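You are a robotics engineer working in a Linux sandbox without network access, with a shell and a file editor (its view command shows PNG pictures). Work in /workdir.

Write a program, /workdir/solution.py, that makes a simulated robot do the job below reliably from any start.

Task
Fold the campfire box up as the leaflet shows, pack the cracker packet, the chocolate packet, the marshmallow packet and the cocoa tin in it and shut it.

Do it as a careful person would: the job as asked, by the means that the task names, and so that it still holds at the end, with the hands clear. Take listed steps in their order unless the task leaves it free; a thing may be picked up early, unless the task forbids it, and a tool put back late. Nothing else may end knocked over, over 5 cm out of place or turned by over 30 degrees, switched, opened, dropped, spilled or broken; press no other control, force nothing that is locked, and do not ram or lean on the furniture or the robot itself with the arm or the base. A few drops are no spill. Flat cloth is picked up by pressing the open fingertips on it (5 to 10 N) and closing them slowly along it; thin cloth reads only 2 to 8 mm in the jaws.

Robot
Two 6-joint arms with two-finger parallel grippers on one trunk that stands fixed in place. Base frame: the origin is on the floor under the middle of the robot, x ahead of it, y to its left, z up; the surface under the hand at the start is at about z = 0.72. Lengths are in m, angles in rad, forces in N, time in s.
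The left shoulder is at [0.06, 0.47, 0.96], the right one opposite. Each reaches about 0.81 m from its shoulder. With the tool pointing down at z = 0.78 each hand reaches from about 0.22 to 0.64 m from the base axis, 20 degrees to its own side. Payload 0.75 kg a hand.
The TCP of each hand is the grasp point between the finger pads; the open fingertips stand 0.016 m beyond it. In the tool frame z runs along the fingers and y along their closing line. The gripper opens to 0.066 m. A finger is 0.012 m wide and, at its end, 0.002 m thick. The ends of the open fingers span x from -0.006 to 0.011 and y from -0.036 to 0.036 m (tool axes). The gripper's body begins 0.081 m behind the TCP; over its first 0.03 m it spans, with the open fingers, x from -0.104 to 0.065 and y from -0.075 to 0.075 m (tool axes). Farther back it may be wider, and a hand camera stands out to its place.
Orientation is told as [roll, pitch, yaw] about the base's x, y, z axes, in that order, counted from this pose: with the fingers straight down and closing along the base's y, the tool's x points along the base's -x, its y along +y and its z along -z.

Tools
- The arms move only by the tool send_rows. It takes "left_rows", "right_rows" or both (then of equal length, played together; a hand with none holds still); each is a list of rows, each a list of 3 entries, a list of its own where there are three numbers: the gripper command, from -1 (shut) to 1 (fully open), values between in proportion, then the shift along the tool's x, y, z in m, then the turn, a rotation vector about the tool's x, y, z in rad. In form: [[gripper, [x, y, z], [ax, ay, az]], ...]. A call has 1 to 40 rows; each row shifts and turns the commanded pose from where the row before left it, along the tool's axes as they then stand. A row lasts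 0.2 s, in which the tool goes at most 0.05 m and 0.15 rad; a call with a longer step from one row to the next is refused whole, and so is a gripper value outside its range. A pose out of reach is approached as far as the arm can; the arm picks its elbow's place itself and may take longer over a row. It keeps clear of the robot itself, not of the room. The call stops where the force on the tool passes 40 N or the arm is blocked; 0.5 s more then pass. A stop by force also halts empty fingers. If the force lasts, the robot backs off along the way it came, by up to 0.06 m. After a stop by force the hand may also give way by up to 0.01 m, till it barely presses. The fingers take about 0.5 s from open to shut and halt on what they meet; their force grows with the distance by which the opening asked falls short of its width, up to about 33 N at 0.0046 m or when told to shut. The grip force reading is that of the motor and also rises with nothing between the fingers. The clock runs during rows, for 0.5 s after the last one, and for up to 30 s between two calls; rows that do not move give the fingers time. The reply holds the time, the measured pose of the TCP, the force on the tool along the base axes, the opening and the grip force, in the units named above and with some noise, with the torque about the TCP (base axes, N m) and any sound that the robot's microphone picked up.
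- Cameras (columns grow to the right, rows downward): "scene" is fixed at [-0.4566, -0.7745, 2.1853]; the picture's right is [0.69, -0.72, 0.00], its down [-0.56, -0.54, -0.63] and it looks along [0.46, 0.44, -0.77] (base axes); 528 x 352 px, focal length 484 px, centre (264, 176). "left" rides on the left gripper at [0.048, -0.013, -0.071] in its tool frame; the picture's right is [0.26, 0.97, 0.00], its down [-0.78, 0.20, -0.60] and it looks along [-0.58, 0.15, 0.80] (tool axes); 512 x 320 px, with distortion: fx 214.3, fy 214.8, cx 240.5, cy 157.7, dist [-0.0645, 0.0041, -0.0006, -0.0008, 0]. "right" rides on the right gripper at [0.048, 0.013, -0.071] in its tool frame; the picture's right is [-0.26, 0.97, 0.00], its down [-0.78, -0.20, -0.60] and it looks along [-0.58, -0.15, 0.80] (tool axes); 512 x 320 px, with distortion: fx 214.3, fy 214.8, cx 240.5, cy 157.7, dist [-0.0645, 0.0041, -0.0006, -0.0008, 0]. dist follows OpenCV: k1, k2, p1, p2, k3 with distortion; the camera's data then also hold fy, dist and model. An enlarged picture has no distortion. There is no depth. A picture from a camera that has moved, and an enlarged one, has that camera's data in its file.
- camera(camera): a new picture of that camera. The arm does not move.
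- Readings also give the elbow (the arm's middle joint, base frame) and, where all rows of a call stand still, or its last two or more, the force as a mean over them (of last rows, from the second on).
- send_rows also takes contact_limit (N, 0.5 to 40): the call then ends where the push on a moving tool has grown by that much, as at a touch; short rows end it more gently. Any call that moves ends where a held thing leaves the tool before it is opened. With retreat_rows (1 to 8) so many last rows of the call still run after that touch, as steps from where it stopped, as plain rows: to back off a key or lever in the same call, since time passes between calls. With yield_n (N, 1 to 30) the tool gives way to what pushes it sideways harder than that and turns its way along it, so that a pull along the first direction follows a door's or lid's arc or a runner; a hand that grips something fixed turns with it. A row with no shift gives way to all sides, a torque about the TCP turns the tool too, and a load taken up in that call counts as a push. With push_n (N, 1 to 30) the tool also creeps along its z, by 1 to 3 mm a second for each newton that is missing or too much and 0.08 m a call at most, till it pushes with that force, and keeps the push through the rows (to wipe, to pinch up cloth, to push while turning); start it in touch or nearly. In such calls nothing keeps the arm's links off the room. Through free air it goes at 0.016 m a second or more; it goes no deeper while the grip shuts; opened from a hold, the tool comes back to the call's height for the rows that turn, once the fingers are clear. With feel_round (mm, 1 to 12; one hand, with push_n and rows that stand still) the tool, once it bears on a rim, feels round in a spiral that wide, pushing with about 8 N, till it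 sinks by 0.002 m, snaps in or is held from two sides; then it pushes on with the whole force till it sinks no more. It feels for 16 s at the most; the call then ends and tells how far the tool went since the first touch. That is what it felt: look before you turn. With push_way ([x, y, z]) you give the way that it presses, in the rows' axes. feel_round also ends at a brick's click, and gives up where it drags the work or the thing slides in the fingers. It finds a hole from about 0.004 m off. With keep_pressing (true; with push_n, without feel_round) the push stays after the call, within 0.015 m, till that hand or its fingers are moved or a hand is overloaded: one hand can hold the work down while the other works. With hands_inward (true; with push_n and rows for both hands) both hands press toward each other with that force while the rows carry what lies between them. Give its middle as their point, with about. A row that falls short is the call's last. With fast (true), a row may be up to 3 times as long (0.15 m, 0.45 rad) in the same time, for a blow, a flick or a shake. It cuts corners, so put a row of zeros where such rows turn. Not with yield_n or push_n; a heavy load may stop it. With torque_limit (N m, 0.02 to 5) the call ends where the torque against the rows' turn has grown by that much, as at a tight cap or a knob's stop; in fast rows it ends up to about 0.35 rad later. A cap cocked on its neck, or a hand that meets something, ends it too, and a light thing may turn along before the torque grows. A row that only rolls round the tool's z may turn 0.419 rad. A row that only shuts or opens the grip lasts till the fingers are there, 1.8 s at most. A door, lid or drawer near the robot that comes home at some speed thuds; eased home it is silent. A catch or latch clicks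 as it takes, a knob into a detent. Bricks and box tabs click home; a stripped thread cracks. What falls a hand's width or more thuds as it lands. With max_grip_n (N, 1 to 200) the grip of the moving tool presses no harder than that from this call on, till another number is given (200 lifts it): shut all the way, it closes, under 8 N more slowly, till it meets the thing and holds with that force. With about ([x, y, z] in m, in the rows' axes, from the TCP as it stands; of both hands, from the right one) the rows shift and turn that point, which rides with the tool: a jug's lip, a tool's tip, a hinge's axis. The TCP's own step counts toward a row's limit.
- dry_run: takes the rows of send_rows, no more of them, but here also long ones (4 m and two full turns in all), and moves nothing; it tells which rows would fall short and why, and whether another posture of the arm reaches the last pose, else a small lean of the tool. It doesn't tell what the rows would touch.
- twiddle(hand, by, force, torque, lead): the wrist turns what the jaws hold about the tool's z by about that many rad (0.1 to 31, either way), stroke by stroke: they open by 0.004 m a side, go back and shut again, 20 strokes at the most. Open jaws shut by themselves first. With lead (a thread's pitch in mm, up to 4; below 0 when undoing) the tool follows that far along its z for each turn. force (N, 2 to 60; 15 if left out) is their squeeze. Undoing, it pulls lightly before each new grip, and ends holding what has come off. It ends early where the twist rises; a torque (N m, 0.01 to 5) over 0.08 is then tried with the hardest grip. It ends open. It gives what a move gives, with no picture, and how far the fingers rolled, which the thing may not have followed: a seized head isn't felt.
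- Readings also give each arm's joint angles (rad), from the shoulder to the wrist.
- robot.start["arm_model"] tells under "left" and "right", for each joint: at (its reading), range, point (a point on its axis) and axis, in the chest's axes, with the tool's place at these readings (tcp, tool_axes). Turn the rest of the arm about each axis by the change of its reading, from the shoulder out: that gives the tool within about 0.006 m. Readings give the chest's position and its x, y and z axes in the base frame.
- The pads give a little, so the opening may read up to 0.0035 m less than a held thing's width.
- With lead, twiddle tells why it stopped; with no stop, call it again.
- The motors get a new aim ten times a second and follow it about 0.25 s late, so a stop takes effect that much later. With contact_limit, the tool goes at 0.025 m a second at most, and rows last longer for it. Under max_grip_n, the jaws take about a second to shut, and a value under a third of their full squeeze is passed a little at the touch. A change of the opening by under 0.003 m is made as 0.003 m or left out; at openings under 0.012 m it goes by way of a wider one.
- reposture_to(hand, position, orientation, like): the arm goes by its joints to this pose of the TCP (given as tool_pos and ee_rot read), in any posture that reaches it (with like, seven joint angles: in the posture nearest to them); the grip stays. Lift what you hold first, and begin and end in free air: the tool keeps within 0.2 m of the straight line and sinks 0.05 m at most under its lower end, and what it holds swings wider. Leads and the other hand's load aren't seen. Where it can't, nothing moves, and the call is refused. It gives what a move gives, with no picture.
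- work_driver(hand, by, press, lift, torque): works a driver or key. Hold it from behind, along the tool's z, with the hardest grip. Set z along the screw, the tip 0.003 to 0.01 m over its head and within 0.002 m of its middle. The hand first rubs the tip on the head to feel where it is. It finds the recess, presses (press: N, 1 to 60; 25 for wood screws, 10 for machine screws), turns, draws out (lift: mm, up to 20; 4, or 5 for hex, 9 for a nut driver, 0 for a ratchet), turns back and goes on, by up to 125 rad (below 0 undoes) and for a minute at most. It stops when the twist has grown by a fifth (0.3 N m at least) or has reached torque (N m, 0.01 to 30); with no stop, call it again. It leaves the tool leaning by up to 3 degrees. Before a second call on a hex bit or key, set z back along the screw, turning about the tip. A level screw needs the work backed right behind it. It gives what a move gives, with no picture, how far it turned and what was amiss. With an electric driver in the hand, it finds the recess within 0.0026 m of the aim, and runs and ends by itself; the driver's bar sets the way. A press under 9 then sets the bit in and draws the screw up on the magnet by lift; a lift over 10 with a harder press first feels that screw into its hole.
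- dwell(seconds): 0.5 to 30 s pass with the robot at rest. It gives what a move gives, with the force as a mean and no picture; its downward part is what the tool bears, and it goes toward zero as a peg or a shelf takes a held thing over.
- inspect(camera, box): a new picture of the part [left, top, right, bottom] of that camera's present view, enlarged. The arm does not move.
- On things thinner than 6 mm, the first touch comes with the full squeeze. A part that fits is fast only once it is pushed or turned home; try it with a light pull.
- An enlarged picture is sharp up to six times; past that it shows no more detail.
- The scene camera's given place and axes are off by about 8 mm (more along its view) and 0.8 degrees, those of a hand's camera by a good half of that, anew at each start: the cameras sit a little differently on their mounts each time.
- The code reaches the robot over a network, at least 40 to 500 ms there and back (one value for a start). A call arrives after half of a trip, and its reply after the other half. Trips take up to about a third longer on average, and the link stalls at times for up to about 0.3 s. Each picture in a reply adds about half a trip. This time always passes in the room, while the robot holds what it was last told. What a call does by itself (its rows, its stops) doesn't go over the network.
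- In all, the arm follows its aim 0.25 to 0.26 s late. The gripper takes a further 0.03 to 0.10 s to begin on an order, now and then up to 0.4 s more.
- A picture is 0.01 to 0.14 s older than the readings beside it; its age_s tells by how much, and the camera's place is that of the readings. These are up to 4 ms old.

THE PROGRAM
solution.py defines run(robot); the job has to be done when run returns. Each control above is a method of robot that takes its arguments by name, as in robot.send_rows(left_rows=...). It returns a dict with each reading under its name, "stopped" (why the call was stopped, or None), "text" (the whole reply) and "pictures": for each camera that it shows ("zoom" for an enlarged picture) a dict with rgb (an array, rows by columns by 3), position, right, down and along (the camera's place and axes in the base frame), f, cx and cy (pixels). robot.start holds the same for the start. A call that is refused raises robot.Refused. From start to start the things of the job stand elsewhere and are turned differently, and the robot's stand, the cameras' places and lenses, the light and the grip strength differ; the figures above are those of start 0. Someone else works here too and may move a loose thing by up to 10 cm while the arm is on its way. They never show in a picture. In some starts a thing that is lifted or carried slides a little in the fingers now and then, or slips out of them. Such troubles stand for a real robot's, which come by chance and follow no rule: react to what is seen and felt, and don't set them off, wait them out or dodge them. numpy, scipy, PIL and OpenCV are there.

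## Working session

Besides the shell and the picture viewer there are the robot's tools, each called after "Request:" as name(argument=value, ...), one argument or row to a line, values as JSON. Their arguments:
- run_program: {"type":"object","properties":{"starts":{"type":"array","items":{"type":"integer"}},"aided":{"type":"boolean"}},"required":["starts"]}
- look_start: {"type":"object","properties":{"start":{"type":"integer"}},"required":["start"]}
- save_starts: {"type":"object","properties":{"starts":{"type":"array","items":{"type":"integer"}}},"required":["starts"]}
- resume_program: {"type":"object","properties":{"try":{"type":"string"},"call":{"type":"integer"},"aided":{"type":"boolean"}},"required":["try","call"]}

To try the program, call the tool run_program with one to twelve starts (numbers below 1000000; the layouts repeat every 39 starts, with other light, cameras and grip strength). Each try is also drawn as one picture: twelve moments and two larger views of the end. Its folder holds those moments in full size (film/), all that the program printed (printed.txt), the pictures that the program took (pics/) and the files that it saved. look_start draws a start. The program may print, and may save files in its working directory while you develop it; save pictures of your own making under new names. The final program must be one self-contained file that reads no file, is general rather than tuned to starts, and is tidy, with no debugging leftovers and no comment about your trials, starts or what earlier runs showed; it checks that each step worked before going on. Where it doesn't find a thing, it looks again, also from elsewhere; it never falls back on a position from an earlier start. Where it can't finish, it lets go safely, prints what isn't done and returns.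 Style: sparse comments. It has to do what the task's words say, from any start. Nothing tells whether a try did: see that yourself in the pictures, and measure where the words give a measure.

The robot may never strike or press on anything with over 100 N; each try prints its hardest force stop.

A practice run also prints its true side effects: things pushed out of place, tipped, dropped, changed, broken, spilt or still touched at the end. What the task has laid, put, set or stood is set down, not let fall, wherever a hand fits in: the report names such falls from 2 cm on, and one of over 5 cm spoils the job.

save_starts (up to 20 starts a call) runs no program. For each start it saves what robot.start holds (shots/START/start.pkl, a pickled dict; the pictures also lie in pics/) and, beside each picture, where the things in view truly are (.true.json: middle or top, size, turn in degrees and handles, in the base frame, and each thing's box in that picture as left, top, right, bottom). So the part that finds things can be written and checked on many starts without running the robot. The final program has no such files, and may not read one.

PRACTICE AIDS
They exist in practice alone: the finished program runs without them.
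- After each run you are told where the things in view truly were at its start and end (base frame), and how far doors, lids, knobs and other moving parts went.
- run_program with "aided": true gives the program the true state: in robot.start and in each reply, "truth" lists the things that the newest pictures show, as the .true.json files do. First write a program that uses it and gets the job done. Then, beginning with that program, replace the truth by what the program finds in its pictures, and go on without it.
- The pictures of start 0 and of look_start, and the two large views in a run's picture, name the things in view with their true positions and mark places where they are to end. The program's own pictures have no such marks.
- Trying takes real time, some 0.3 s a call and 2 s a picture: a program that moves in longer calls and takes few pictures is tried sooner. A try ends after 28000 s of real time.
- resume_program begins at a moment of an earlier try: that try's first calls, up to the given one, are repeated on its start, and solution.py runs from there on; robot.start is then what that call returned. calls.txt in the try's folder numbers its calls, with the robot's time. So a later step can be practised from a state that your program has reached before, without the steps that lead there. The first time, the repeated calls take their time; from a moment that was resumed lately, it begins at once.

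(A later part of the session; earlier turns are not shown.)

Request:
run_program(
  starts=[2,3,9,13],
  aided=true,
)

```text
start 2: the program ran to its end; ended at 1064 s after 509 calls; force stops 0; side effects: none; picture: runs/074_start2/film.png
truly, at the start (base frame, m): campfire box middle [0.41, -0.009, 0.721], turned -7.0 degrees; cracker packet middle [0.58, -0.298, 0.734], turned 128.0 degrees; campfire box inside top [0.411, -0.008, 0.723], turned -7.0 degrees; chocolate packet middle [0.45, -0.364, 0.729], turned -122.0 degrees; marshmallow packet middle [0.596, 0.399, 0.734], turned -98.0 degrees; cocoa tin middle [0.402, 0.413, 0.734], turned 51.0 degrees; campfire box lid flap middle [0.448, 0.309, 0.721], turned to 0.0 degrees (shut 90.0, open 0.0); campfire box lid middle [0.436, 0.207, 0.721], turned to 0.0 degrees (shut 90.0, open 0.0); campfire box left lid wing middle [0.331, 0.223, 0.721], turned to 0.0 degrees (shut 90.0, open 0.0); campfire box left front ear middle [0.282, -0.107, 0.721], turned to -0.0 degrees (shut 90.0, open 0.0); campfire box right lid wing middle [0.542, 0.198, 0.721], turned to 0.0 degrees (shut 90.0, open 0.0); campfire box wall top middle [0.394, -0.149, 0.721], turned to -0.0 degrees (shut 90.0, open 0.0); campfire box front wall middle [0.398, -0.12, 0.721], turned to -0.0 degrees (shut 90.0, open 0.0); campfire box inner wall middle [0.391, -0.176, 0.721], turned to -0.0 degrees (shut 90.0, open 0.0); campfire box back wall middle [0.423, 0.102, 0.721], turned to -0.0 degrees (shut 90.0, open 0.0); campfire box left side middle [0.295, 0.004, 0.721], turned to 0.0 degrees (shut 90.0, open 0.0)
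truly, at the end (base frame, m): campfire box middle [0.398, -0.01, 0.722], turned -1.0 degrees; cracker packet middle [0.423, -0.493, 0.734], turned 179.0 degrees; campfire box inside top [0.398, -0.008, 0.723], turned -1.0 degrees; chocolate packet middle [0.419, -0.403, 0.729], turned 179.0 degrees; marshmallow packet middle [0.596, 0.399, 0.734], turned -98.0 degrees; cocoa tin middle [0.402, 0.413, 0.734], turned 51.0 degrees; campfire box left back ear middle [0.336, 0.077, 0.746], turned to 85.3 degrees (shut 90.0, open 0.0); campfire box right back ear middle [0.463, 0.073, 0.747], turned to 89.2 degrees (shut 90.0, open 0.0); campfire box back wall middle [0.4, 0.102, 0.722], turned to -0.0 degrees (shut 90.0, open 0.0); campfire box lid middle [0.401, 0.208, 0.721], turned to 0.0 degrees (shut 90.0, open 0.0); campfire box left side middle [0.306, -0.008, 0.747], turned to 90.3 degrees (shut 90.0, open 0.0); campfire box right side middle [0.49, -0.011, 0.747], turned to 89.6 degrees (shut 90.0, open 0.0); campfire box left lid wing middle [0.295, 0.213, 0.722], turned to 0.0 degrees (shut 90.0, open 0.0); campfire box right lid wing middle [0.508, 0.21, 0.722], turned to 0.0 degrees (shut 90.0, open 0.0); campfire box right front ear middle [0.459, -0.094, 0.747], turned to 90.3 degrees (shut 90.0, open 0.0); campfire box left front ear middle [0.334, -0.096, 0.746], turned to 82.8 degrees (shut 90.0, open 0.0)
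truly, parts that move: campfire box lid flap turns from 90 (shut) to 0 (open) degrees: 0 at the start, 0 to 0 on the way, 0 at the end; campfire box lid turns from 90 (shut) to 0 (open) degrees: 0 at the start, 0 to 0.1 on the way, 0 at the end; campfire box left lid wing turns from 90 (shut) to 0 (open) degrees: 0 at the start, 0 to 0 on the way, 0 at the end; campfire box left front ear turns from 90 (shut) to 0 (open) degrees: -0 at the start, -71.3 to 161.4 on the way, 82.8 at the end; campfire box right lid wing turns from 90 (shut) to 0 (open) degrees: 0 at the start, 0 to 0 on the way, 0 at the end; campfire box wall top turns from 90 (shut) to 0 (open) degrees: -0 at the start, -0 to -0 on the way, -0 at the end; campfire box front wall turns from 90 (shut) to 0 (open) degrees: -0 at the start, -0 to 0.3 on the way, 0 at the end; campfire box inner wall turns from 90 (shut) to 0 (open) degrees: -0 at the start, -0 to -0 on the way, -0 at the end

start 3: the program ran to its end; ended at 444 s after 241 calls; force stops 0; side effects: campfire right side is still touched; picture: runs/074_start3/film.png
truly, at the start (base frame, m): campfire box middle [0.453, 0.069, 0.721], turned 154.0 degrees; cracker packet middle [0.234, -0.292, 0.734], turned 89.0 degrees; campfire box inside top [0.452, 0.067, 0.723], turned 154.0 degrees; chocolate packet middle [0.342, -0.414, 0.729], turned 1.0 degrees; marshmallow packet middle [0.417, 0.332, 0.734], turned -82.0 degrees; cocoa tin middle [0.271, 0.315, 0.734], turned -137.0 degrees; campfire box lid middle [0.359, -0.128, 0.721], turned to 0.0 degrees (shut 90.0, open 0.0); campfire box left lid wing middle [0.454, -0.177, 0.721], turned to 0.0 degrees (shut 90.0, open 0.0); campfire box lid flap middle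 [0.315, -0.22, 0.721], turned to 0.0 degrees (shut 90.0, open 0.0); campfire box back wall middle [0.405, -0.032, 0.721], turned to -0.0 degrees (shut 90.0, open 0.0); campfire box right lid wing middle [0.262, -0.085, 0.721], turned to 0.0 degrees (shut 90.0, open 0.0); campfire box left back ear middle [0.51, -0.082, 0.721], turned to 0.0 degrees (shut 90.0, open 0.0); campfire box right front ear middle [0.396, 0.22, 0.721], turned to -0.0 degrees (shut 90.0, open 0.0); campfire box inner wall middle [0.526, 0.22, 0.721], turned to -0.0 degrees (shut 90.0, open 0.0); campfire box wall top middle [0.514, 0.195, 0.721], turned to -0.0 degrees (shut 90.0, open 0.0); campfire box right back ear middle [0.3, 0.018, 0.721], turned to 0.0 degrees (shut 90.0, open 0.0)
truly, at the end (base frame, m): campfire box middle [0.398, 0.107, 0.723], turned 175.0 degrees; cracker packet middle [0.442, -0.486, 0.734], turned 40.0 degrees; campfire box inside top [0.398, 0.105, 0.724], turned 175.0 degrees; chocolate packet middle [0.342, -0.414, 0.729], turned 1.0 degrees; marshmallow packet middle [0.498, 0.398, 0.734], turned 0.0 degrees; cocoa tin middle [0.415, 0.458, 0.734], turned -137.0 degrees; campfire box right side middle [0.296, 0.115, 0.746], turned to 63.9 degrees (shut 90.0, open 0.0); campfire box right back ear middle [0.287, 0.004, 0.745], turned to 0.0 degrees (shut 90.0, open 0.0); campfire box right front ear middle [0.305, 0.227, 0.746], turned to 0.0 degrees (shut 90.0, open 0.0); campfire box back wall middle [0.389, -0.004, 0.722], turned to 0.1 degrees (shut 90.0, open 0.0); campfire box front wall middle [0.407, 0.218, 0.723], turned to -0.0 degrees (shut 90.0, open 0.0); campfire box wall top middle [0.409, 0.247, 0.723], turned to 0.0 degrees (shut 90.0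, open 0.0); campfire box inner wall middle [0.411, 0.275, 0.723], turned to -0.0 degrees (shut 90.0, open 0.0); campfire box right lid wing middle [0.275, -0.106, 0.723], turned to 0.0 degrees (shut 90.0, open 0.0); campfire box left side middle [0.514, 0.098, 0.722], turned to 0.0 degrees (shut 90.0, open 0.0); campfire box lid middle [0.381, -0.111, 0.722], turned to 0.2 degrees (shut 90.0, open 0.0)
truly, parts that move: campfire box lid turns from 90 (shut) to 0 (open) degrees: 0 at the start, -0.1 to 0.2 on the way, 0.2 at the end; campfire box left lid wing turns from 90 (shut) to 0 (open) degrees: 0 at the start, 0 to 0 on the way, 0 at the end; campfire box lid flap turns from 90 (shut) to 0 (open) degrees: 0 at the start, 0 to 0 on the way, 0 at the end; campfire box back wall turns from 90 (shut) to 0 (open) degrees: -0 at the start, -0 to 0.1 on the way, 0.1 at the end; campfire box right lid wing turns from 90 (shut) to 0 (open) degrees: 0 at the start, 0 to 0 on the way, 0 at the end; campfire box left back ear turns from 90 (shut) to 0 (open) degrees: 0 at the start, 0 to 0 on the way, 0 at the end; campfire box right front ear turns from 90 (shut) to 0 (open) degrees: -0 at the start, -0 to -0 on the way, 0 at the end; campfire box inner wall turns from 90 (shut) to 0 (open) degrees: -0 at the start, -0 to -0 on the way, -0 at the end

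start 9: the program ran to its end; ended at 394 s after 175 calls; force stops 0; side effects: none; picture: runs/074_start9/film.png
truly, at the start (base frame, m): campfire box middle [0.389, -0.027, 0.721], turned 4.0 degrees; cracker packet middle [0.514, -0.362, 0.734], turned -89.0 degrees; campfire box inside top [0.389, -0.025, 0.723], turned 4.0 degrees; chocolate packet middle [0.392, -0.342, 0.729], turned -27.0 degrees; marshmallow packet middle [0.636, 0.292, 0.734], turned 155.0 degrees; cocoa tin middle [0.46, 0.386, 0.734], turned 32.0 degrees; campfire box left front ear middle [0.28, -0.147, 0.721], turned to -0.0 degrees (shut 90.0, open 0.0); campfire box back wall middle [0.381, 0.085, 0.721], turned to -0.0 degrees (shut 90.0, open 0.0); campfire box front wall middle [0.396, -0.138, 0.721], turned to -0.0 degrees (shut 90.0, open 0.0); campfire box left back ear middle [0.265, 0.077, 0.721], turned to 0.0 degrees (shut 90.0, open 0.0); campfire box wall top middle [0.398, -0.166, 0.721], turned to -0.0 degrees (shut 90.0, open 0.0); campfire box inner wall middle [0.4, -0.194, 0.721], turned to -0.0 degrees (shut 90.0, open 0.0); campfire box lid middle [0.374, 0.191, 0.721], turned to 0.0 degrees (shut 90.0, open 0.0); campfire box left side middle [0.272, -0.034, 0.721], turned to -0.0 degrees (shut 90.0, open 0.0); campfire box left lid wing middle [0.268, 0.187, 0.721], turned to 0.0 degrees (shut 90.0, open 0.0); campfire box right back ear middle [0.498, 0.092, 0.721], turned to 0.0 degrees (shut 90.0, open 0.0)
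truly, at the end (base frame, m): campfire box middle [0.389, -0.027, 0.721], turned 4.0 degrees; cracker packet middle [0.442, -0.463, 0.734], turned -140.0 degrees; campfire box inside top [0.389, -0.025, 0.723], turned 4.0 degrees; chocolate packet middle [0.342, -0.402, 0.729], turned 0.0 degrees; marshmallow packet middle [0.636, 0.292, 0.734], turned 155.0 degrees; cocoa tin middle [0.421, 0.446, 0.734], turned 32.0 degrees; campfire box left lid wing middle [0.268, 0.187, 0.721], turned to 0.0 degrees (shut 90.0, open 0.0); campfire box left back ear middle [0.265, 0.077, 0.721], turned to 0.0 degrees (shut 90.0, open 0.0); campfire box lid middle [0.374, 0.191, 0.721], turned to 0.0 degrees (shut 90.0, open 0.0); campfire box lid flap middle [0.367, 0.293, 0.721], turned to 0.0 degrees (shut 90.0, open 0.0); campfire box left side middle [0.272, -0.034, 0.721], turned to -0.0 degrees (shut 90.0, open 0.0); campfire box back wall middle [0.381, 0.085, 0.721], turned to -0.0 degrees (shut 90.0, open 0.0); long log middle [0.394, -0.94, 0.729], turned 0.0 degrees
truly, parts that move: campfire box left front ear turns from 90 (shut) to 0 (open) degrees: -0 at the start, -0 to -0 on the way, -0 at the end; campfire box back wall turns from 90 (shut) to 0 (open) degrees: -0 at the start, -0 to -0 on the way, -0 at the end; campfire box front wall turns from 90 (shut) to 0 (open) degrees: -0 at the start, -0 to -0 on the way, -0 at the end; campfire box left back ear turns from 90 (shut) to 0 (open) degrees: 0 at the start, 0 to 0 on the way, 0 at the end; campfire box wall top turns from 90 (shut) to 0 (open) degrees: -0 at the start, -0 to -0 on the way, -0 at the end; campfire box inner wall turns from 90 (shut) to 0 (open) degrees: -0 at the start, -0 to -0 on the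 way, -0 at the end; campfire box lid turns from 90 (shut) to 0 (open) degrees: 0 at the start, 0 to 0 on the way, 0 at the end; campfire box left side turns from 90 (shut) to 0 (open) degrees: -0 at the start, -0 to -0 on the way, -0 at the end

start 13: the program ran to its end; ended at 1137 s after 514 calls; force stops 0; side effects: none; picture: runs/074_start13/film.png
truly, at the start (base frame, m): campfire box middle [0.466, 0.004, 0.721], turned -3.0 degrees; cracker packet middle [0.642, -0.325, 0.734], turned 53.0 degrees; campfire box inside top [0.466, 0.006, 0.723], turned -3.0 degrees; chocolate packet middle [0.383, -0.306, 0.729], turned -78.0 degrees; marshmallow packet middle [0.656, 0.338, 0.734], turned -101.0 degrees; cocoa tin middle [0.354, 0.445, 0.734], turned -46.0 degrees; campfire box left front ear middle [0.344, -0.102, 0.721], turned to -0.0 degrees (shut 90.0, open 0.0); campfire box inner wall middle [0.457, -0.164, 0.721], turned to -0.0 degrees (shut 90.0, open 0.0); campfire box wall top middle [0.459, -0.136, 0.721], turned to -0.0 degrees (shut 90.0, open 0.0); campfire box front wall middle [0.46, -0.107, 0.721], turned to -0.0 degrees (shut 90.0, open 0.0); campfire box left back ear middle [0.356, 0.122, 0.721], turned to 0.0 degrees (shut 90.0, open 0.0); campfire box left side middle [0.35, 0.01, 0.721], turned to 0.0 degrees (shut 90.0, open 0.0); campfire box left lid wing middle [0.372, 0.231, 0.721], turned to 0.0 degrees (shut 90.0, open 0.0); campfire box right front ear middle [0.577, -0.114, 0.721], turned to -0.0 degrees (shut 90.0, open 0.0); campfire box back wall middle [0.472, 0.116, 0.721], turned to -0.0 degrees (shut 90.0, open 0.0); campfire box lid middle [0.478, 0.222, 0.721], turned to 0.0 degrees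 (shut 90.0, open 0.0)
truly, at the end (base frame, m): campfire box middle [0.388, 0.007, 0.722], turned -4.0 degrees; cracker packet middle [0.642, -0.325, 0.734], turned 53.0 degrees; campfire box inside top [0.388, 0.008, 0.723], turned -4.0 degrees; chocolate packet middle [0.415, -0.449, 0.729], turned -1.0 degrees; marshmallow packet middle [0.656, 0.338, 0.734], turned -101.0 degrees; cocoa tin middle [0.354, 0.445, 0.734], turned -46.0 degrees; campfire box inner wall middle [0.381, -0.09, 0.779], turned to 72.5 degrees (shut 90.0, open 0.0); campfire box wall top middle [0.379, -0.111, 0.764], turned to 27.5 degrees (shut 90.0, open 0.0); campfire box front wall middle [0.381, -0.095, 0.741], turned to 51.9 degrees (shut 90.0, open 0.0); campfire box left front ear middle [0.319, -0.073, 0.747], turned to 86.9 degrees (shut 90.0, open 0.0); campfire box right side middle [0.479, 0.0, 0.747], turned to 90.3 degrees (shut 90.0, open 0.0); campfire box left side middle [0.296, 0.013, 0.747], turned to 89.4 degrees (shut 90.0, open 0.0); campfire box right back ear middle [0.457, 0.085, 0.746], turned to 89.9 degrees (shut 90.0, open 0.0); campfire box left back ear middle [0.33, 0.097, 0.747], turned to 84.5 degrees (shut 90.0, open 0.0); campfire box back wall middle [0.396, 0.118, 0.721], turned to -0.0 degrees (shut 90.0, open 0.0); campfire box left lid wing middle [0.297, 0.235, 0.722], turned to 0.1 degrees (shut 90.0, open 0.0)
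truly, parts that move: campfire box left front ear turns from 90 (shut) to 0 (open) degrees: -0 at the start, -31.1 to 160.3 on the way, 86.9 at the end; campfire box inner wall turns from 90 (shut) to 0 (open) degrees: -0 at the start, -0.2 to 127 on the way, 72.5 at the end; campfire box wall top turns from 90 (shut) to 0 (open) degrees: -0 at the start, -0 to 57.8 on the way, 27.5 at the end; campfire box front wall turns from 90 (shut) to 0 (open) degrees: -0 at the start, -0.1 to 90.6 on the way, 51.9 at the end; campfire box left back ear turns from 90 (shut) to 0 (open) degrees: 0 at the start, -31.6 to 163.9 on the way, 84.5 at the end; campfire box left side turns from 90 (shut) to 0 (open) degrees: 0 at the start, 0 to 148.9 on the way, 89.4 at the end; campfire box left lid wing turns from 90 (shut) to 0 (open) degrees: 0 at the start, 0 to 0.1 on the way, 0.1 at the end; campfire box right front ear turns from 90 (shut) to 0 (open) degrees: -0 at the start, -70.3 to 172 on the way, 90.4 at the end
```

```bash
cd /workdir; for s in 2 3 9 13; do echo "=== $s"; dev/o 074_start$s | grep -E "CHECK|ERR|NOTE|BAD" | cut -c1-150; dev/o 074_start$s | tail -14 | grep -vE "^    " | cut -c1-170; done
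```

```text
=== 2
CHECKPOINT survey 36
CHECKPOINT make_room 73
  VIEW 157 right BAD n15 0.25 ls=97 lfe=-2 lbe=-12 | lfe=-1 ls=56 b[23 97 -7]
  VIEW 157 right BAD n15 0.24 ls=97 lfe=-2 lbe=-12 | lfe=-1 ls=56 b[23 97 -7]
  VIEW 157 right BAD n41 0.41 ls=97 lfe=-2 lbe=-12 | lfe=-1 ls=56 b[23 97 -7]
  VIEW 159 scene BAD n198 0.68 ls=97 lfe=-2 lbe=-12 | lfe=-1 ls=56 b[23 97 -7]
  VIEW 161 right BAD n96 0.55 ls=97 lfe=-2 lbe=-12 | lfe=-1 ls=56 b[23 97 -7]
  VIEW 165 right BAD n43 0.88 ls=97 lfe=-2 lbe=-12 | lfe=-1 ls=56 b[4 -1 0]
  VIEW 165 right BAD n37 0.80 ls=97 lfe=-2 lbe=-12 | lfe=-1 ls=56 b[4 -1 0]
  VIEW 167 right BAD n62 0.84 ls=80 lfe=-2 lbe=-12 | lfe=-1 ls=56 b[19 -1 3]
  VIEW 198 right BAD n35 0.73 ls=90 lfe=-6 lbe=-2 | ls=76 b[5 4 0]
  VIEW 198 right BAD n35 0.73 ls=90 lfe=-6 lbe=-2 | ls=76 b[5 4 0]
  VIEW 198 right BAD n35 0.73 ls=90 lfe=-6 lbe=-2 | ls=76 b[5 4 0]
#219 grip A[-49.0 4.6] B[-24.1 23.9] o31.5 S2 Fz4 lbe=-8 lfe=-8 ls=137 b[5 -1 -0] ERR stopped in row 1 (right hand): the held thing left the tool; the
  VIEW 231 right BAD n36 0.75 ls=93 lfe=-6 lbe=-7 | ls=78 b[4 -4 0]
  VIEW 231 right BAD n36 0.75 ls=93 lfe=-6 lbe=-7 | ls=78 b[4 -4 0]
  VIEW 231 right BAD n36 0.75 ls=93 lfe=-6 lbe=-7 | ls=78 b[4 -4 0]
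#406 grip A[-43.0 5.1] B[-20.8 22.6] o28.3 S0 Fz3 lbe=-40 lfe=-40 ls=91 rbe=-1 rfe=-1 rs=118 b[-12 -7 -2] ERR stopped in row 1 (right hand): the held 
  VIEW 445 right BAD n66 0.81 ls=91 lfe=-6 lbe=-7 rs=90 rfe=-6 rbe=-6 | lbe=-40 lfe=-40 ls=91 rbe=-40 rfe=-40 rs=96 b[1 -1 -0]
  VIEW 445 right BAD n66 0.82 ls=91 lfe=-6 lbe=-7 rs=90 rfe=-6 rbe=-6 | lbe=-40 lfe=-40 ls=91 rbe=-40 rfe=-40 rs=96 b[1 -1 -0]
CHECKPOINT raise_sides 445
  VIEW 455 left BAD n60 0.83 ls=78 lfe=-6 lbe=-7 rs=95 rfe=-6 rbe=-6 | lbe=-40 lfe=-40 ls=84 rbe=-40 rs=96 b[3 -6 0]
  VIEW 455 left BAD n60 0.83 ls=78 lfe=-6 lbe=-7 rs=95 rfe=-6 rbe=-6 | lbe=-40 lfe=-40 ls=84 rbe=-40 rs=96 b[3 -6 0]
  VIEW 466 left BAD n40 0.69 ls=85 lfe=90 lbe=-10 rs=95 rfe=-6 rbe=-6 | lfe=83 ls=90 rbe=-40 rfe=-40 rs=96 b[2 1 1]
  VIEW 466 left BAD n38 0.76 ls=85 lfe=90 lbe=-10 rs=95 rfe=-6 rbe=-6 | lfe=83 ls=90 rbe=-40 rfe=-40 rs=96 b[2 1 1]
  VIEW 469 right BAD n20 0.26 ls=85 lfe=90 lbe=-10 rs=95 rfe=-6 rbe=-2 | lbe=-40 lfe=83 ls=90 rbe=-40 rfe=-40 rs=96 b[3 51 0]
  VIEW 469 right BAD n18 0.22 ls=85 lfe=90 lbe=-10 rs=95 rfe=-6 rbe=-2 | lbe=-40 lfe=83 ls=90 rbe=-40 rfe=-40 rs=96 b[3 51 0]
  VIEW 469 right BAD n70 0.79 ls=85 lfe=90 lbe=-10 rs=95 rfe=-6 rbe=-2 | lbe=-40 lfe=83 ls=90 rbe=-40 rfe=-40 rs=96 b[3 51 0]
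NOTE vacant ('front ear', -1) 0 0
NOTE vacant ('front ear', 1) 0 0
  VIEW 475 left BAD n41 0.82 ls=85 lfe=90 lbe=-10 rs=95 rbe=-2 | lbe=-40 lfe=83 ls=90 rbe=-40 rfe=-40 rs=96 b[3 -3 0]
  VIEW 475 left BAD n41 0.82 ls=85 lfe=90 lbe=-10 rs=95 rbe=-2 | lbe=-40 lfe=83 ls=90 rbe=-40 rfe=-40 rs=96 b[3 -3 0]
NOTE vacant ('front ear', -1) 108 5
NOTE vacant ('front ear', 1) 127 0
NOTE vacant ('back ear', -1) 140 2
NOTE vacant ('back ear', 1) 150 4
CHECKPOINT tuck_ears 509
  File "/workdir/src/j_job.py", line 150, in roll_in
  File "/workdir/src/j_job.py", line 30, in fold
  File "/workdir/src/j_job.py", line 22, in lever
  File "/workdir/src/j_job.py", line 12, in stance
  File "/workdir/src/h_lever.py", line 17, in roomiest
S.Failed: no pose within reach
=== 3
  VIEW 33 right BAD n21 0.31 marshmallow packet err[5 2 -0] |  b[3 4 -1]
CHECKPOINT survey 36
#66 128 move l[164 -259 56] e[0.0 0.0 0.0] F[0 0 1] o33  b[3 3 -1] ERR stopped in row 8 (left hand): the held thing left the tool; the commanded pose 
CHECKPOINT make_room 109
  VIEW 233 left BAD n31 0.41 rs=94 rbe=-2 | rs=54 b[-2 9 -7]
  VIEW 233 left BAD n34 0.49 rs=94 rbe=-2 | rs=54 b[-2 9 -7]
  VIEW 233 left BAD n35 0.51 rs=94 rbe=-2 | rs=54 b[-2 9 -7]
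#241 444 shift l A[39.5 35.4 -26.2] B[41.3 34.5] o2.1 S16 F[3 6 1] T-0.03 rs=64 b[31 -7 12] ERR out of reach ["left hand out of reach, approached as f
  File "/workdir/dev/H.py", line 42, in _go
  File "/workdir/dev/H.py", line 30, in _go
  File "/workdir/src/g_rig.py", line 44, in go
  File "/workdir/src/g_rig.py", line 56, in send
S.Stopped: out of reach
=== 9
CHECKPOINT survey 36
CHECKPOINT make_room 94
  VIEW 97 right BAD n0 0.00  |  b[5 -1 -0]
  VIEW 97 right BAD n0 0.00  |  b[5 -1 -0]
  VIEW 97 right BAD n0 0.00  |  b[5 -1 -0]
  VIEW 102 right BAD n0 0.00  |  b[5 -1 0]
  VIEW 102 right BAD n0 0.00  |  b[5 -1 0]
  VIEW 102 right BAD n0 0.00  |  b[5 -1 0]
  VIEW 107 right BAD n0 0.00  |  b[5 -1 0]
  VIEW 107 right BAD n0 0.00  |  b[5 -1 0]
  VIEW 107 right BAD n0 0.00  |  b[5 -1 0]
  VIEW 112 right BAD n0 0.00  |  b[5 -0 0]
  VIEW 112 right BAD n0 0.00  |  b[5 -0 0]
  VIEW 112 right BAD n0 0.00  |  b[5 -0 0]
  VIEW 117 right BAD n0 0.00  |  b[5 -0 0]
  VIEW 117 right BAD n0 0.00  |  b[5 -0 0]
  VIEW 117 right BAD n0 0.00  |  b[5 -0 0]
  VIEW 122 right BAD n0 0.00  |  b[5 -0 0]
  VIEW 122 right BAD n0 0.00  |  b[5 -0 0]
  VIEW 122 right BAD n0 0.00  |  b[5 -0 0]
  VIEW 127 right BAD n0 0.00  |  b[5 -0 0]
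  VIEW 127 right BAD n0 0.00  |  b[5 -0 0]
  VIEW 127 right BAD n0 0.00  |  b[5 -0 0]
  VIEW 132 right BAD n0 0.00  |  b[5 -0 0]
  VIEW 132 right BAD n0 0.00  |  b[5 -0 0]
  VIEW 132 right BAD n0 0.00  |  b[5 -0 0]
  VIEW 137 right BAD n0 0.00  |  b[5 -0 0]
  VIEW 137 right BAD n0 0.00  |  b[5 -0 0]
  VIEW 137 right BAD n0 0.00  |  b[5 -0 0]
  VIEW 142 right BAD n0 0.00  |  b[5 -0 0]
  VIEW 142 right BAD n0 0.00  |  b[5 -0 0]
  VIEW 142 right BAD n0 0.00  |  b[5 -0 0]
  VIEW 147 right BAD n0 0.00  |  b[5 -0 0]
  VIEW 147 right BAD n0 0.00  |  b[5 -0 0]
  VIEW 147 right BAD n0 0.00  |  b[5 -0 0]
  VIEW 152 right BAD n0 0.00  |  b[5 -0 0]
  VIEW 152 right BAD n0 0.00  |  b[5 -0 0]
  VIEW 152 right BAD n0 0.00  |  b[5 -0 0]
  VIEW 157 right BAD n0 0.00  |  b[5 -0 0]
  VIEW 157 right BAD n0 0.00  |  b[5 -0 0]
  VIEW 157 right BAD n0 0.00  |  b[5 -0 0]
  VIEW 162 right BAD n0 0.00  |  b[5 -0 0]
  VIEW 162 right BAD n0 0.00  |  b[5 -0 0]
  VIEW 162 right BAD n0 0.00  |  b[5 -0 0]
  VIEW 167 right BAD n0 0.00  |  b[6 -0 0]
  VIEW 167 right BAD n0 0.00  |  b[6 -0 0]
  VIEW 167 right BAD n0 0.00  |  b[6 -0 0]
  VIEW 172 right BAD n0 0.00  |  b[5 -0 0]
  VIEW 172 right BAD n0 0.00  |  b[5 -0 0]
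  VIEW 172 right BAD n0 0.00  |  b[5 -0 0]
  File "solution.py", line 5, in <lambda>
  File "solution.py", line 8, in job
  File "/workdir/src/m_job.py", line 24, in raise_sides
  File "/workdir/src/j_job.py", line 51, in fold
S.Failed: cannot fold ('side', -1)
=== 13
  VIEW 20 left BAD n38 0.40 cracker packet err[-642 325 -53] |  b[-12 -2 -1]
CHECKPOINT survey 36
CHECKPOINT make_room 54
#113 grip A[-4.2 5.3] B[32.7 33.0] o46.1 S5 Fz4 ls=52 rfe=1 b[4 -2 -1] ERR stopped in row 1 (right hand): the held thing left the tool; the commanded 
  VIEW 150 right BAD n102 0.88 ls=61 lbe=-6 | ls=61 b[-1 -2 -0]
#301 grip A[-11.1 5.1] B[10.8 22.2] o27.8 S1 Fz2 lbe=-14 ls=88 rfe=1 rs=91 b[-10 -0 -2] ERR stopped in row 1 (right hand): the held thing left the too
CHECKPOINT raise_sides 368
  VIEW 387 left BAD n41 0.84 ls=89 lfe=90 lbe=-14 rs=94 rfe=-6 rbe=-9 | lbe=-14 lfe=83 ls=89 rbe=-36 rfe=-36 rs=94 b[-3 -2 -1]
  VIEW 387 left BAD n40 0.82 ls=89 lfe=90 lbe=-14 rs=94 rfe=-6 rbe=-9 | lbe=-14 lfe=83 ls=89 rbe=-36 rfe=-36 rs=94 b[-3 -2 -1]
NOTE vacant ('front ear', -1) 103 3
NOTE vacant ('front ear', 1) 135 1
NOTE vacant ('back ear', -1) 142 2
NOTE vacant ('back ear', 1) 159 1
CHECKPOINT tuck_ears 421
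  VIEW 486 right BAD n16 0.24 front=90 top=80 inner=100 ls=89 lfe=85 lbe=90 rs=91 rfe=90 rbe=92 | fw=48 iw=81 lbe=84 lfe=85 ls=88 rbe=90 rfe=90 rs=90 
  VIEW 486 right BAD n56 0.79 front=90 top=80 inner=100 ls=89 lfe=85 lbe=90 rs=91 rfe=90 rbe=92 | fw=48 iw=81 lbe=84 lfe=85 ls=88 rbe=90 rfe=90 rs=90 
  VIEW 486 right BAD n56 0.79 front=90 top=80 inner=100 ls=89 lfe=85 lbe=90 rs=91 rfe=90 rbe=92 | fw=48 iw=81 lbe=84 lfe=85 ls=88 rbe=90 rfe=90 rs=90 
  VIEW 499 right BAD n13 0.19 front=90 top=80 inner=100 ls=89 lfe=85 lbe=90 rs=90 rfe=90 rbe=91 | fw=52 iw=76 lbe=84 lfe=87 ls=89 rbe=90 rfe=90 rs=90 
  VIEW 499 right BAD n60 0.75 front=90 top=80 inner=100 ls=89 lfe=85 lbe=90 rs=90 rfe=90 rbe=91 | fw=52 iw=76 lbe=84 lfe=87 ls=89 rbe=90 rfe=90 rs=90 
  VIEW 499 right BAD n61 0.75 front=90 top=80 inner=100 ls=89 lfe=85 lbe=90 rs=90 rfe=90 rbe=91 | fw=52 iw=76 lbe=84 lfe=87 ls=89 rbe=90 rfe=90 rs=90 
  VIEW 501 scene BAD n207 0.75 front=90 top=80 inner=100 ls=89 lfe=85 lbe=90 rs=90 rfe=90 rbe=91 |  b[-4 4 -1]
  VIEW 503 right BAD n23 0.51 front=90 top=80 inner=100 ls=89 lfe=85 lbe=90 rs=90 rfe=90 rbe=91 | fw=52 iw=72 lbe=84 lfe=87 ls=89 rfe=90 rs=90 wt=28 b
  File "/workdir/src/j_job.py", line 150, in roll_in
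  File "/workdir/src/j_job.py", line 30, in fold
  File "/workdir/src/j_job.py", line 22, in lever
  File "/workdir/src/j_job.py", line 12, in stance
  File "/workdir/src/h_lever.py", line 17, in roomiest
S.Failed: no pose within reach
```

```bash
cd /workdir && dev/o 074_start2 | sed -n '/CHECKPOINT make_room/,/VIEW 231/p' | grep -v "BAD" | cut -c1-135
```

```text
CHECKPOINT make_room 73
#74 143 travel:fold r[-114 -54 31] e[-1.6 1.4 -0.1] F[1 1 2] o66  b[3 -2 -0]  
  VIEW 75 right ok n73 0.97  |  b[4 -5 -0]
#76 144 fold r[-111 -54 30] e[0.8 0.9 -0.6] F[-3 -9 2] o66  b[4 -5 -0]  
#77 146 seat r A[-13.7 8.0 -3.3] B[52.0 4.2] o65.8 S0 F[-1 2 2] T0.09  b[4 -5 -0]  
#78 147 seat r A[-12.9 4.8 -3.3] B[52.8 1.0] o65.8 S0 F[0 -1 12] T0.51  b[4 -5 -0]  
#79 148 seat r A[-12.2 4.4 -3.3] B[53.1 0.7] o65.4 S0 F[-2 2 33] T1.32  b[4 -5 -0]  
#80 150 seat r A[-12.2 4.0 -2.8] B[53.2 0.8] o65.4 S0 F[-1 -4 22] T0.69  b[4 -5 -0]  
#81 150 seat r A[-12.2 3.8 -2.5] B[53.1 0.9] o65.4 S0 F[0 -5 23] T-0.30  b[4 -5 -0]  
#82 152 move r A[-12.4 3.8 -2.5] B[53.3 0.9] o65.7 S0 F[5 -7 25] T-0.86  b[4 -5 -0]  
#83 grip A[-12.1 3.8] B[49.7 1.0] o61.9 S12 Fz26  b[4 -5 -0]  
#84 159 move r A[-12.5 3.7 9.2] B[47.8 13.5] o61.1 S10 F[10 -10 24] T-1.01 ls=15 b[4 -5 -0]  
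#85 grip A[-12.7 3.7] B[47.4 13.7] o60.9 S15 Fz25 ls=15 b[5 -5 -0]  
#86 166 move r A[-12.8 3.6 18.0] B[44.3 22.1] o60.0 S12 F[13 -10 26] T-0.94 ls=26 b[5 -5 -0]  
#87 grip A[-13.0 3.6] B[44.0 22.3] o60.0 S12 Fz26 ls=26 b[5 -5 -0]  
#88 173 move r A[-13.2 3.8 26.0] B[39.8 29.6] o58.9 S9 F[11 -11 26] T-0.81 ls=36 b[5 -5 -0]  
#89 grip A[-12.6 3.8] B[39.5 29.3] o58.0 S10 Fz25 ls=35 b[6 -4 -0]  
#90 180 move r A[-10.5 4.0 32.9] B[35.7 33.9] o55.0 S9 F[12 -10 24] T-0.70 ls=42 b[6 -4 -0]  
#91 grip A[-8.3 3.9] B[30.4 29.1] o46.2 S0 Fz18 ls=20 b[9 -4 -0]  
#92 189 let_go r A[-9.1 4.0 13.7] B[54.5 19.6] o65.5 S0 F[-3 6 8] T-0.13 ls=20 b[10 -4 -0]  
#93 191 let_go r A[-6.3 23.3 13.9] B[57.8 39.1] o66.0 S0 F[-4 10 -6] T-0.01 ls=20 b[10 -4 -0]  
#94 194 travel:fold r[-109 -55 63] e[0.8 0.4 -1.0] F[-0 -0 2] o66 ls=20 b[10 -4 -0]  
  VIEW 95 right ok n108 0.99 ls=16 | ls=20 b[4 -6 -0]
#96 196 fold r[-110 -55 56] e[1.0 0.1 -0.4] F[-3 -7 1] o66 ls=20 b[4 -6 -0]  
#97 199 seat r A[-14.9 7.6 -0.2] B[51.1 7.4] o66.0 S0 F[2 -4 3] T-0.02 ls=20 b[4 -6 -0]  
#98 200 seat r A[-13.9 3.7 0.1] B[51.9 3.8] o65.8 S0 F[2 -6 10] T-0.28 ls=20 b[4 -5 -0]  
#99 201 seat r A[-13.6 3.5 -0.2] B[52.2 3.3] o65.8 S0 F[2 -3 22] T-0.62 ls=20 b[4 -5 -0]  
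#100 202 move r A[-13.8 3.6 -0.0] B[51.9 3.5] o65.7 S0 F[4 -6 24] T-0.79 ls=20 b[4 -5 -0]  
#101 grip A[-13.7 3.4] B[47.2 3.6] o60.9 S9 Fz21 ls=20 b[4 -5 -0]  
#102 205 move r A[-13.8 3.5 0.1] B[47.1 3.6] o60.9 S9 F[4 -8 19] T-0.57 ls=20 b[4 -5 -0]  
#103 grip A[-13.7 3.5] B[47.0 3.6] o60.7 S9 Fz19 ls=20 b[4 -5 -0]  
#104 212 move r A[-13.9 3.7 9.9] B[44.4 13.8] o59.2 S8 F[2 -6 19] T-0.72 ls=33 b[4 -5 -0]  
#105 grip A[-14.0 3.7] B[44.3 13.9] o59.2 S8 Fz20 ls=33 b[4 -5 -0]  
#106 220 move r A[-14.0 3.7 18.5] B[40.4 22.0] o57.4 S6 F[5 -8 20] T-0.78 ls=45 b[4 -5 -0]  
#107 grip A[-14.0 3.6] B[40.4 22.0] o57.4 S6 Fz20 ls=45 b[4 -5 -0]  
#108 227 move r A[-10.7 4.0 26.6] B[36.3 27.5] o52.5 S7 F[6 -9 21] T-0.56 ls=54 b[4 -5 -0]  
#109 grip A[-10.3 3.9] B[36.5 27.4] o52.4 S6 Fz20 ls=53 b[4 -5 -0]  
#110 234 move r A[-8.2 4.5 37.6] B[30.0 33.8] o48.1 S6 F[8 -11 20] T-0.49 ls=65 b[4 -5 -0]  
#111 grip A[-7.6 4.2] B[30.4 33.7] o48.1 S6 Fz20 ls=64 b[4 -5 -0]  
#112 239 let_go r A[-8.3 3.7 14.0] B[55.1 19.6] o65.4 S0 F[-3 4 9] T-0.12 ls=32 b[6 -5 -0]  
#113 241 let_go r A[-5.3 23.7 14.0] B[58.8 39.7] o66.0 S0 F[-4 7 -4] T-0.02 ls=32 b[6 -4 -0]  
#114 243 travel:fold r[-102 -54 64] e[1.1 1.1 0.5] F[1 1 2] o66 ls=32 b[6 -4 -0]  
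  VIEW 115 right ok n104 0.99 ls=30 | ls=32 b[4 -4 0]
#116 245 fold r[-104 -54 57] e[1.6 1.1 0.4] F[1 2 2] o66 ls=32 b[4 -4 0]  
#117 248 seat r A[-16.2 7.3 0.1] B[49.8 7.4] o66.0 S0 F[1 -3 3] T0.03 ls=32 b[4 -4 0]  
#118 249 seat r A[-20.4 3.8 0.2] B[45.4 4.0] o65.8 S0 F[4 -8 5] T-0.10 ls=32 b[4 -4 0]  
#119 250 seat r A[-20.3 3.3 -0.3] B[45.7 3.0] o66.0 S0 F[1 -2 18] T-0.68 ls=32 b[4 -4 0]  
#120 251 move r A[-20.3 3.3 -0.2] B[45.7 3.1] o66.0 S0 F[1 -2 19] T-0.61 ls=32 b[4 -4 0]  
#121 grip A[-19.9 3.4] B[40.8 3.0] o60.7 S6 Fz18 ls=34 b[4 -4 0]  
#122 253 move r A[-19.8 3.4 -0.3] B[40.5 3.0] o60.4 S5 F[1 -2 19] T-0.55 ls=34 b[4 -4 0]  
#123 grip A[-19.8 3.8] B[35.8 3.5] o55.6 S6 Fz17 ls=42 b[4 -4 0]  
#124 258 move r A[-19.8 3.8 -0.3] B[35.4 3.5] o55.2 S5 F[2 -3 18] T-0.59 ls=43 b[4 -4 0]  
#125 grip A[-19.7 3.5] B[30.6 3.0] o50.3 S5 Fz18 ls=50 b[4 -4 0]  
#126 260 move r A[-19.7 3.5 -0.3] B[29.9 3.3] o49.6 S4 F[3 -5 20] T-0.61 ls=51 b[4 -4 0]  
#127 grip A[-19.4 3.5] B[24.7 3.3] o44.2 S4 Fz20 ls=58 b[4 -4 0]  
#128 263 move r A[-19.7 3.6 9.5] B[22.7 10.7] o43.0 S1 F[3 -6 22] T-0.69 ls=69 b[4 -4 0]  
#129 264 move r A[-19.8 3.6 9.5] B[22.8 10.7] o43.2 S2 F[-5 7 13] T-0.27 ls=69 b[4 -4 0]  
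#130 grip A[-21.0 3.6] B[34.1 13.2] o55.9 S0 Fz17 ls=52 b[5 -3 0]  
#131 266 move r A[-21.0 3.6 9.8] B[34.0 13.1] o55.9 S0 F[5 -4 20] T-0.61 ls=52 b[5 -3 0]  
#132 grip A[-20.6 3.5] B[30.0 12.1] o51.4 S4 Fz20 ls=58 b[5 -3 0]  
#133 268 move r A[-20.6 3.5 17.4] B[26.9 18.4] o49.8 S0 F[4 -6 20] T-0.72 ls=67 b[5 -3 0]  
#134 grip A[-20.2 3.7] B[25.4 18.3] o47.9 S3 Fz21 ls=69 b[5 -3 0]  
#135 271 move r A[-20.7 3.7 27.7] B[20.0 25.1] o46.0 S0 F[5 -6 20] T-0.69 ls=80 b[5 -3 0]  
#136 grip A[-20.8 3.7] B[19.9 25.2] o46.0 S0 Fz21 ls=80 b[5 -3 0]  
#137 274 move r A[-21.2 3.8 36.9] B[15.1 31.1] o45.4 S0 F[6 -6 21] T-0.64 ls=88 b[5 -3 0]  
#138 grip A[-20.5 3.8] B[13.7 29.7] o42.9 S0 Fz20 ls=91 b[5 -3 0]  
#139 276 move r A[-20.6 3.8 37.7] B[13.3 30.0] o42.8 S0 F[9 -11 24] T-0.55 ls=91 b[5 -3 0]  
#140 grip A[-19.9 4.1] B[7.3 25.0] o34.3 S0 Fz20 ls=101 b[5 -3 0]  
#141 278 move r A[-20.0 3.9 37.8] B[6.5 24.5] o33.6 S0 F[9 -10 23] T-0.35 ls=102 b[5 -3 0]  
#142 grip A[-19.0 4.0] B[1.0 19.3] o25.2 S0 Fz18 ls=111 b[5 -3 0]  
#143 281 move r A[-19.3 3.9 38.0] B[-0.3 18.7] o24.1 S0 F[10 -12 23] T-0.34 ls=113 b[5 -3 0]  
#144 grip A[-18.3 4.1] B[-7.3 12.6] o13.9 S2 Fz19 ls=127 b[5 -3 0]  
#145 283 move r A[-18.4 4.0 37.8] B[-7.6 12.4] o13.7 S1 F[7 -9 20] T-0.16 ls=128 b[5 -3 0]  
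#146 grip A[-17.1 4.2] B[-8.5 10.9] o10.9 S5 Fz18 ls=134 b[5 -3 0]  
#147 289 let_go r A[-18.1 3.8 13.6] B[45.5 19.2] o65.4 S0 F[-4 8 7] T-0.05 ls=72 b[7 -3 0]  
#148 291 let_go r A[-14.5 23.4 13.8] B[49.3 39.1] o65.7 S0 F[-3 6 -6] T-0.00 ls=72 b[7 -3 0]  
#149 293 travel:fold r[-95 -56 62] e[-0.2 -1.0 -1.3] F[1 -0 3] o66 ls=72 b[7 -3 0]  
  VIEW 150 right ok n112 0.99 ls=73 lfe=-2 lbe=-12 | ls=72 b[5 -2 0]
#151 297 travel:shift r A[8.0 77.3 -17.6] B[36.6 68.3] o30.0 S0 F[-0 -2 2] T0.09 ls=72 b[5 -2 0]  
  VIEW 152 right ok n91 1.00 ls=97 lfe=-2 lbe=-12 | ls=72 b[4 -7 0]
#153 301 shift r A[-12.9 35.7 0.8] B[17.2 36.1] o30.1 S1 F[1 2 4] T0.09 ls=41 b[21 0 1]  
#154 302 shift r A[0.5 32.7 0.9] B[0.5 32.7] o0.0 S2 F[2 -6 3] T-0.10 ls=54 b[22 0 1]  
#155 307 shift r A[6.4 33.4 0.9] B[6.4 33.4] o0.0 S2 F[-0 2 3] T0.04 lfe=-4 ls=55 b[13 -14 2]  
#156 308 withdraw r A[-6.8 76.6 0.8] B[18.0 77.0] o25.0 S0 F[1 -1 -4] T-0.15 lfe=-1 ls=56 b[3 -18 0]  
#158 312 travel:park r A[220.3 227.9 -0.4] B[245.3 227.7] o25.0 S0 F[-1 6 1] T0.01 lfe=-1 ls=56 b[23 97 -7]  
#160 320 travel:locate r A[53.3 279.2 -46.6] B[53.6 278.9] o65.8 S0 F[3 -3 -2] T-0.10 lfe=-1 ls=56 b[23 97 -7]  
#162 324 travel:locate r A[-137.2 280.0 -52.0] B[-136.9 279.7] o65.8 S0 F[8 -5 -4] T-0.29 lfe=-1 ls=56 b[23 97 -7]  
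  VIEW 163 right ok n100 1.00 ls=97 lfe=-2 lbe=-12 | lfe=-1 ls=56 b[4 -1 0]
#164 330 travel:shift r A[-23.4 73.3 7.4] B[6.5 77.2] o30.1 S0 F[4 -10 1] T-0.02 lfe=-1 ls=56 b[4 -1 0]  
  VIEW 165 right ok n38 0.84 ls=80 lfe=-2 lbe=-12 | lfe=-1 ls=56 b[19 -1 3]
#166 333 travel:shift r A[-1.7 75.3 -9.9] B[27.9 70.1] o30.1 S0 F[-2 7 -3] T0.03 lfe=-1 ls=56 b[19 -1 3]  
  VIEW 167 right ok n62 0.87 ls=57 lfe=-2 lbe=-12 | lfe=-1 ls=56 b[3 -5 0]
#168 337 travel:fold r[-91 -54 64] e[-0.2 1.0 -0.2] F[0 2 2] o66 lfe=-1 ls=56 b[3 -5 0]  
  VIEW 169 right ok n106 0.92 ls=59 lfe=-2 lbe=-12 | lfe=-1 ls=56 b[5 -3 1]
#170 338 fold r[-89 -54 57] e[0.0 0.9 0.0] F[1 1 3] o66 lfe=-1 ls=56 b[5 -3 1]  
#171 341 seat r A[-34.8 7.3 -0.0] B[31.2 7.2] o66.0 S0 F[1 -3 4] T0.03 lfe=-1 ls=56 b[5 -3 1]  
#172 342 seat r A[-35.2 3.9 -0.0] B[30.6 3.9] o65.8 S0 F[3 -7 5] T-0.08 lfe=-1 ls=56 b[6 -2 1]  
#173 343 seat r A[-34.8 3.4 -0.2] B[31.0 3.2] o65.8 S0 F[-0 2 22] T-0.66 lfe=-1 ls=56 b[6 -2 1]  
#174 345 move r A[-35.0 3.3 10.2] B[29.2 14.9] o65.3 S0 F[4 -7 22] T-0.73 lfe=-1 ls=57 b[6 -2 1]  
#175 grip A[-35.1 3.6] B[25.4 14.7] o61.5 S0 Fz20 lfe=-1 ls=62 b[6 -2 1]  
#176 348 move r A[-35.6 3.7 19.9] B[21.7 24.4] o60.9 S0 F[5 -7 21] T-0.68 lfe=-1 ls=71 b[6 -2 1]  
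#177 grip A[-35.6 3.6] B[21.6 24.5] o60.9 S0 Fz21 lfe=-1 ls=71 b[6 -2 1]  
#178 350 move r A[-35.7 3.5 30.0] B[16.6 33.7] o60.4 S0 F[6 -8 21] T-0.65 lfe=-1 ls=79 b[6 -2 1]  
#179 grip A[-35.4 3.7] B[14.2 32.6] o57.4 S0 Fz20 lfe=-1 ls=83 b[6 -2 1]  
#180 352 move r A[-35.9 4.0 37.5] B[9.4 38.8] o57.1 S0 F[7 -9 23] T-0.64 lfe=-1 ls=88 b[6 -2 1]  
#181 grip A[-35.3 4.0] B[5.9 35.6] o51.9 S0 Fz19 lfe=-1 ls=94 b[6 -2 1]  
#182 354 move r A[-35.3 3.9 38.0] B[5.1 35.5] o51.3 S0 F[8 -11 23] T-0.50 lfe=-1 ls=95 b[6 -2 1]  
#183 grip A[-32.8 3.7] B[1.7 30.5] o43.7 S0 Fz19 lfe=-1 ls=102 b[6 -2 1]  
#184 357 move r A[-32.8 3.7 38.2] B[1.2 30.4] o43.3 S0 F[9 -12 24] T-0.40 lfe=-1 ls=102 b[6 -2 1]  
#185 grip A[-32.6 3.9] B[-6.2 24.4] o33.4 S0 Fz20 lfe=-1 ls=113 b[6 -2 1]  
#186 360 move r A[-32.7 3.8 38.1] B[-6.5 24.4] o33.3 S0 F[9 -13 23] T-0.36 lfe=-1 ls=114 b[6 -1 1]  
#187 grip A[-32.0 3.9] B[-12.7 18.9] o24.4 S0 Fz19 lfe=-1 ls=125 b[7 -1 1]  
#188 362 move r A[-32.1 3.7 38.2] B[-13.0 18.8] o24.3 S0 F[11 -14 24] T-0.34 lfe=-1 ls=125 b[7 -1 1]  
#189 grip A[-31.2 4.1] B[-16.9 15.3] o18.1 S6 Fz22 lbe=-5 lfe=-5 ls=138 b[7 -1 1]  
#190 368 let_go r A[-32.8 3.9 13.8] B[30.9 19.4] o65.5 S0 F[-3 6 9] T-0.08 ls=76 b[9 -1 1]  
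#191 370 let_go r A[-29.7 23.2 13.9] B[34.4 39.0] o66.0 S0 F[-4 8 -6] T0.01 ls=76 b[9 -1 1]  
#192 373 travel:shift r A[1.4 76.5 -11.6] B[30.9 70.5] o30.1 S0 F[2 -11 1] T0.01 ls=76 b[9 -1 1]  
  VIEW 193 right ok n90 0.99 ls=90 lfe=-6 lbe=-2 | ls=76 b[4 -5 0]
#194 376 shift r A[-12.7 31.9 1.0] B[17.4 32.5] o30.1 S0 F[0 -0 3] T0.01 ls=55 b[23 2 2]  
#195 377 shift r A[-6.5 32.7 0.7] B[1.1 32.8] o7.6 S19 F[-1 -1 9] T-0.11 ls=67 b[23 2 1]  
#196 380 shift r A[8.1 35.3 0.9] B[10.2 35.3] o2.1 S19 F[-2 5 11] T0.11 ls=90 b[-6 -102 7]  
#197 382 withdraw r A[-4.8 79.2 0.8] B[22.1 79.6] o27.1 S0 F[1 0 -6] T-0.09 ls=76 b[-6 -102 7]  
#199 386 travel:park r A[220.3 227.2 -0.4] B[247.4 227.1] o27.1 S0 F[1 6 1] T0.01 ls=76 b[5 4 0]  
  VIEW 200 scene ok n300 0.99 ls=90 lfe=-2 lbe=-2 | ls=76 b[5 -3 -0]
  VIEW 201 scene ok n290 0.99 ls=89 lfe=-2 lbe=-2 | ls=76 b[5 -2 -0]
#202 392 travel:fold r[-69 1 63] e[0.9 0.9 -0.2] F[1 0 2] o66 ls=76 b[5 -2 -0]  
  VIEW 203 right ok n95 1.00 ls=76 lfe=-2 lbe=-2 | ls=76 b[4 -2 -0]
#204 394 fold r[-76 1 55] e[-0.6 1.3 -0.7] F[2 2 3] o66 ls=76 b[4 -2 -0]  
#205 396 seat r A[-46.8 7.1 0.1] B[19.2 7.2] o66.0 S0 F[2 -3 3] T0.09 ls=76 b[4 -2 -0]  
#206 398 seat r A[-50.9 3.6 -0.3] B[14.9 3.3] o65.8 S0 F[4 -5 5] T-0.00 ls=76 b[5 -1 -0]  
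#207 399 seat r A[-51.2 3.3 -0.4] B[14.6 2.8] o65.8 S0 F[-1 2 26] T-0.63 ls=76 b[5 -1 -0]  
#208 402 move r A[-51.3 3.6 27.3] B[5.8 33.1] o64.3 S0 F[7 -5 24] T-0.86 ls=92 b[5 -1 -0]  
#209 grip A[-51.4 3.6] B[5.7 33.2] o64.3 S0 Fz24 ls=92 b[5 -1 -0]  
#210 404 move r A[-51.8 4.0 36.8] B[-0.7 42.2] o63.8 S0 F[7 -6 24] T-0.81 ls=98 b[5 -1 -0]  
#211 grip A[-51.7 4.0] B[-0.7 42.3] o63.8 S0 Fz24 ls=98 b[5 -1 -0]  
#212 406 move r A[-51.8 3.9 37.1] B[-1.2 42.1] o63.4 S0 F[11 -9 27] T-0.75 ls=98 b[5 -1 -0]  
#213 grip A[-51.3 4.1] B[-5.3 38.7] o57.6 S0 Fz24 ls=104 b[5 -1 -0]  
#214 408 move r A[-51.7 3.8 37.5] B[-6.5 38.4] o56.9 S0 F[11 -9 26] T-0.70 ls=106 b[5 -1 -0]  
#215 grip A[-51.0 3.9] B[-12.5 33.2] o48.4 S0 Fz22 ls=115 b[5 -1 -0]  
#216 411 move r A[-51.1 3.8 37.9] B[-13.2 33.3] o48.1 S0 F[11 -9 26] T-0.65 ls=116 b[5 -1 -0]  
#217 grip A[-50.4 4.0] B[-19.4 27.8] o39.1 S0 Fz20 ls=127 b[5 -1 -0]  
#218 414 move r A[-50.4 3.9 37.9] B[-20.0 27.5] o38.5 S0 F[12 -10 26] T-0.59 ls=128 b[5 -1 -0]  
#219 grip A[-49.0 4.6] B[-24.1 23.9] o31.5 S2 Fz4 lbe=-8 lfe=-8 ls=137 b[5 -1 -0] ERR stopped in row 1 (right hand): the held thing lef
#220 417 withdraw r[-32 5 67] e[1.9 2.0 6.5] F[0 1 -6] o66 ls=78 b[22 4 2]  
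#221 418 travel:fold r[-31 5 99] e[3.0 2.3 6.5] F[1 0 -5] o66 ls=78 b[22 4 2]  
#223 423 travel:fold r[-70 0 64] e[0.6 0.2 0.8] F[1 1 3] o66 ls=78 b[22 4 2]  
  VIEW 224 right ok n101 0.99 ls=80 lfe=-6 lbe=-8 | ls=78 b[4 -3 0]
#225 426 travel:shift r A[-4.5 76.9 -10.4] B[29.2 70.7] o34.3 S0 F[-4 7 -3] T0.15 ls=78 b[4 -3 0]  
  VIEW 226 right ok n83 0.93 ls=93 lfe=-6 lbe=-7 | ls=78 b[2 -6 0]
#227 428 shift r A[-17.0 34.7 0.8] B[13.1 35.1] o30.1 S0 F[-1 2 3] T0.06 ls=78 b[2 -6 0]  
#228 431 shift r A[-2.7 32.0 1.2] B[-0.6 32.1] o2.1 S19 F[4 -5 2] T-0.25 ls=91 b[4 -7 0]  
#229 433 shift r A[18.8 33.9 1.1] B[20.9 34.0] o2.1 S19 F[-1 2 2] T0.08 ls=90 b[-17 -19 -2]  
#230 434 withdraw r A[5.9 77.7 1.1] B[33.0 78.2] o27.1 S0 F[0 -1 -4] T-0.11 ls=78 b[-17 -19 -2]  
```

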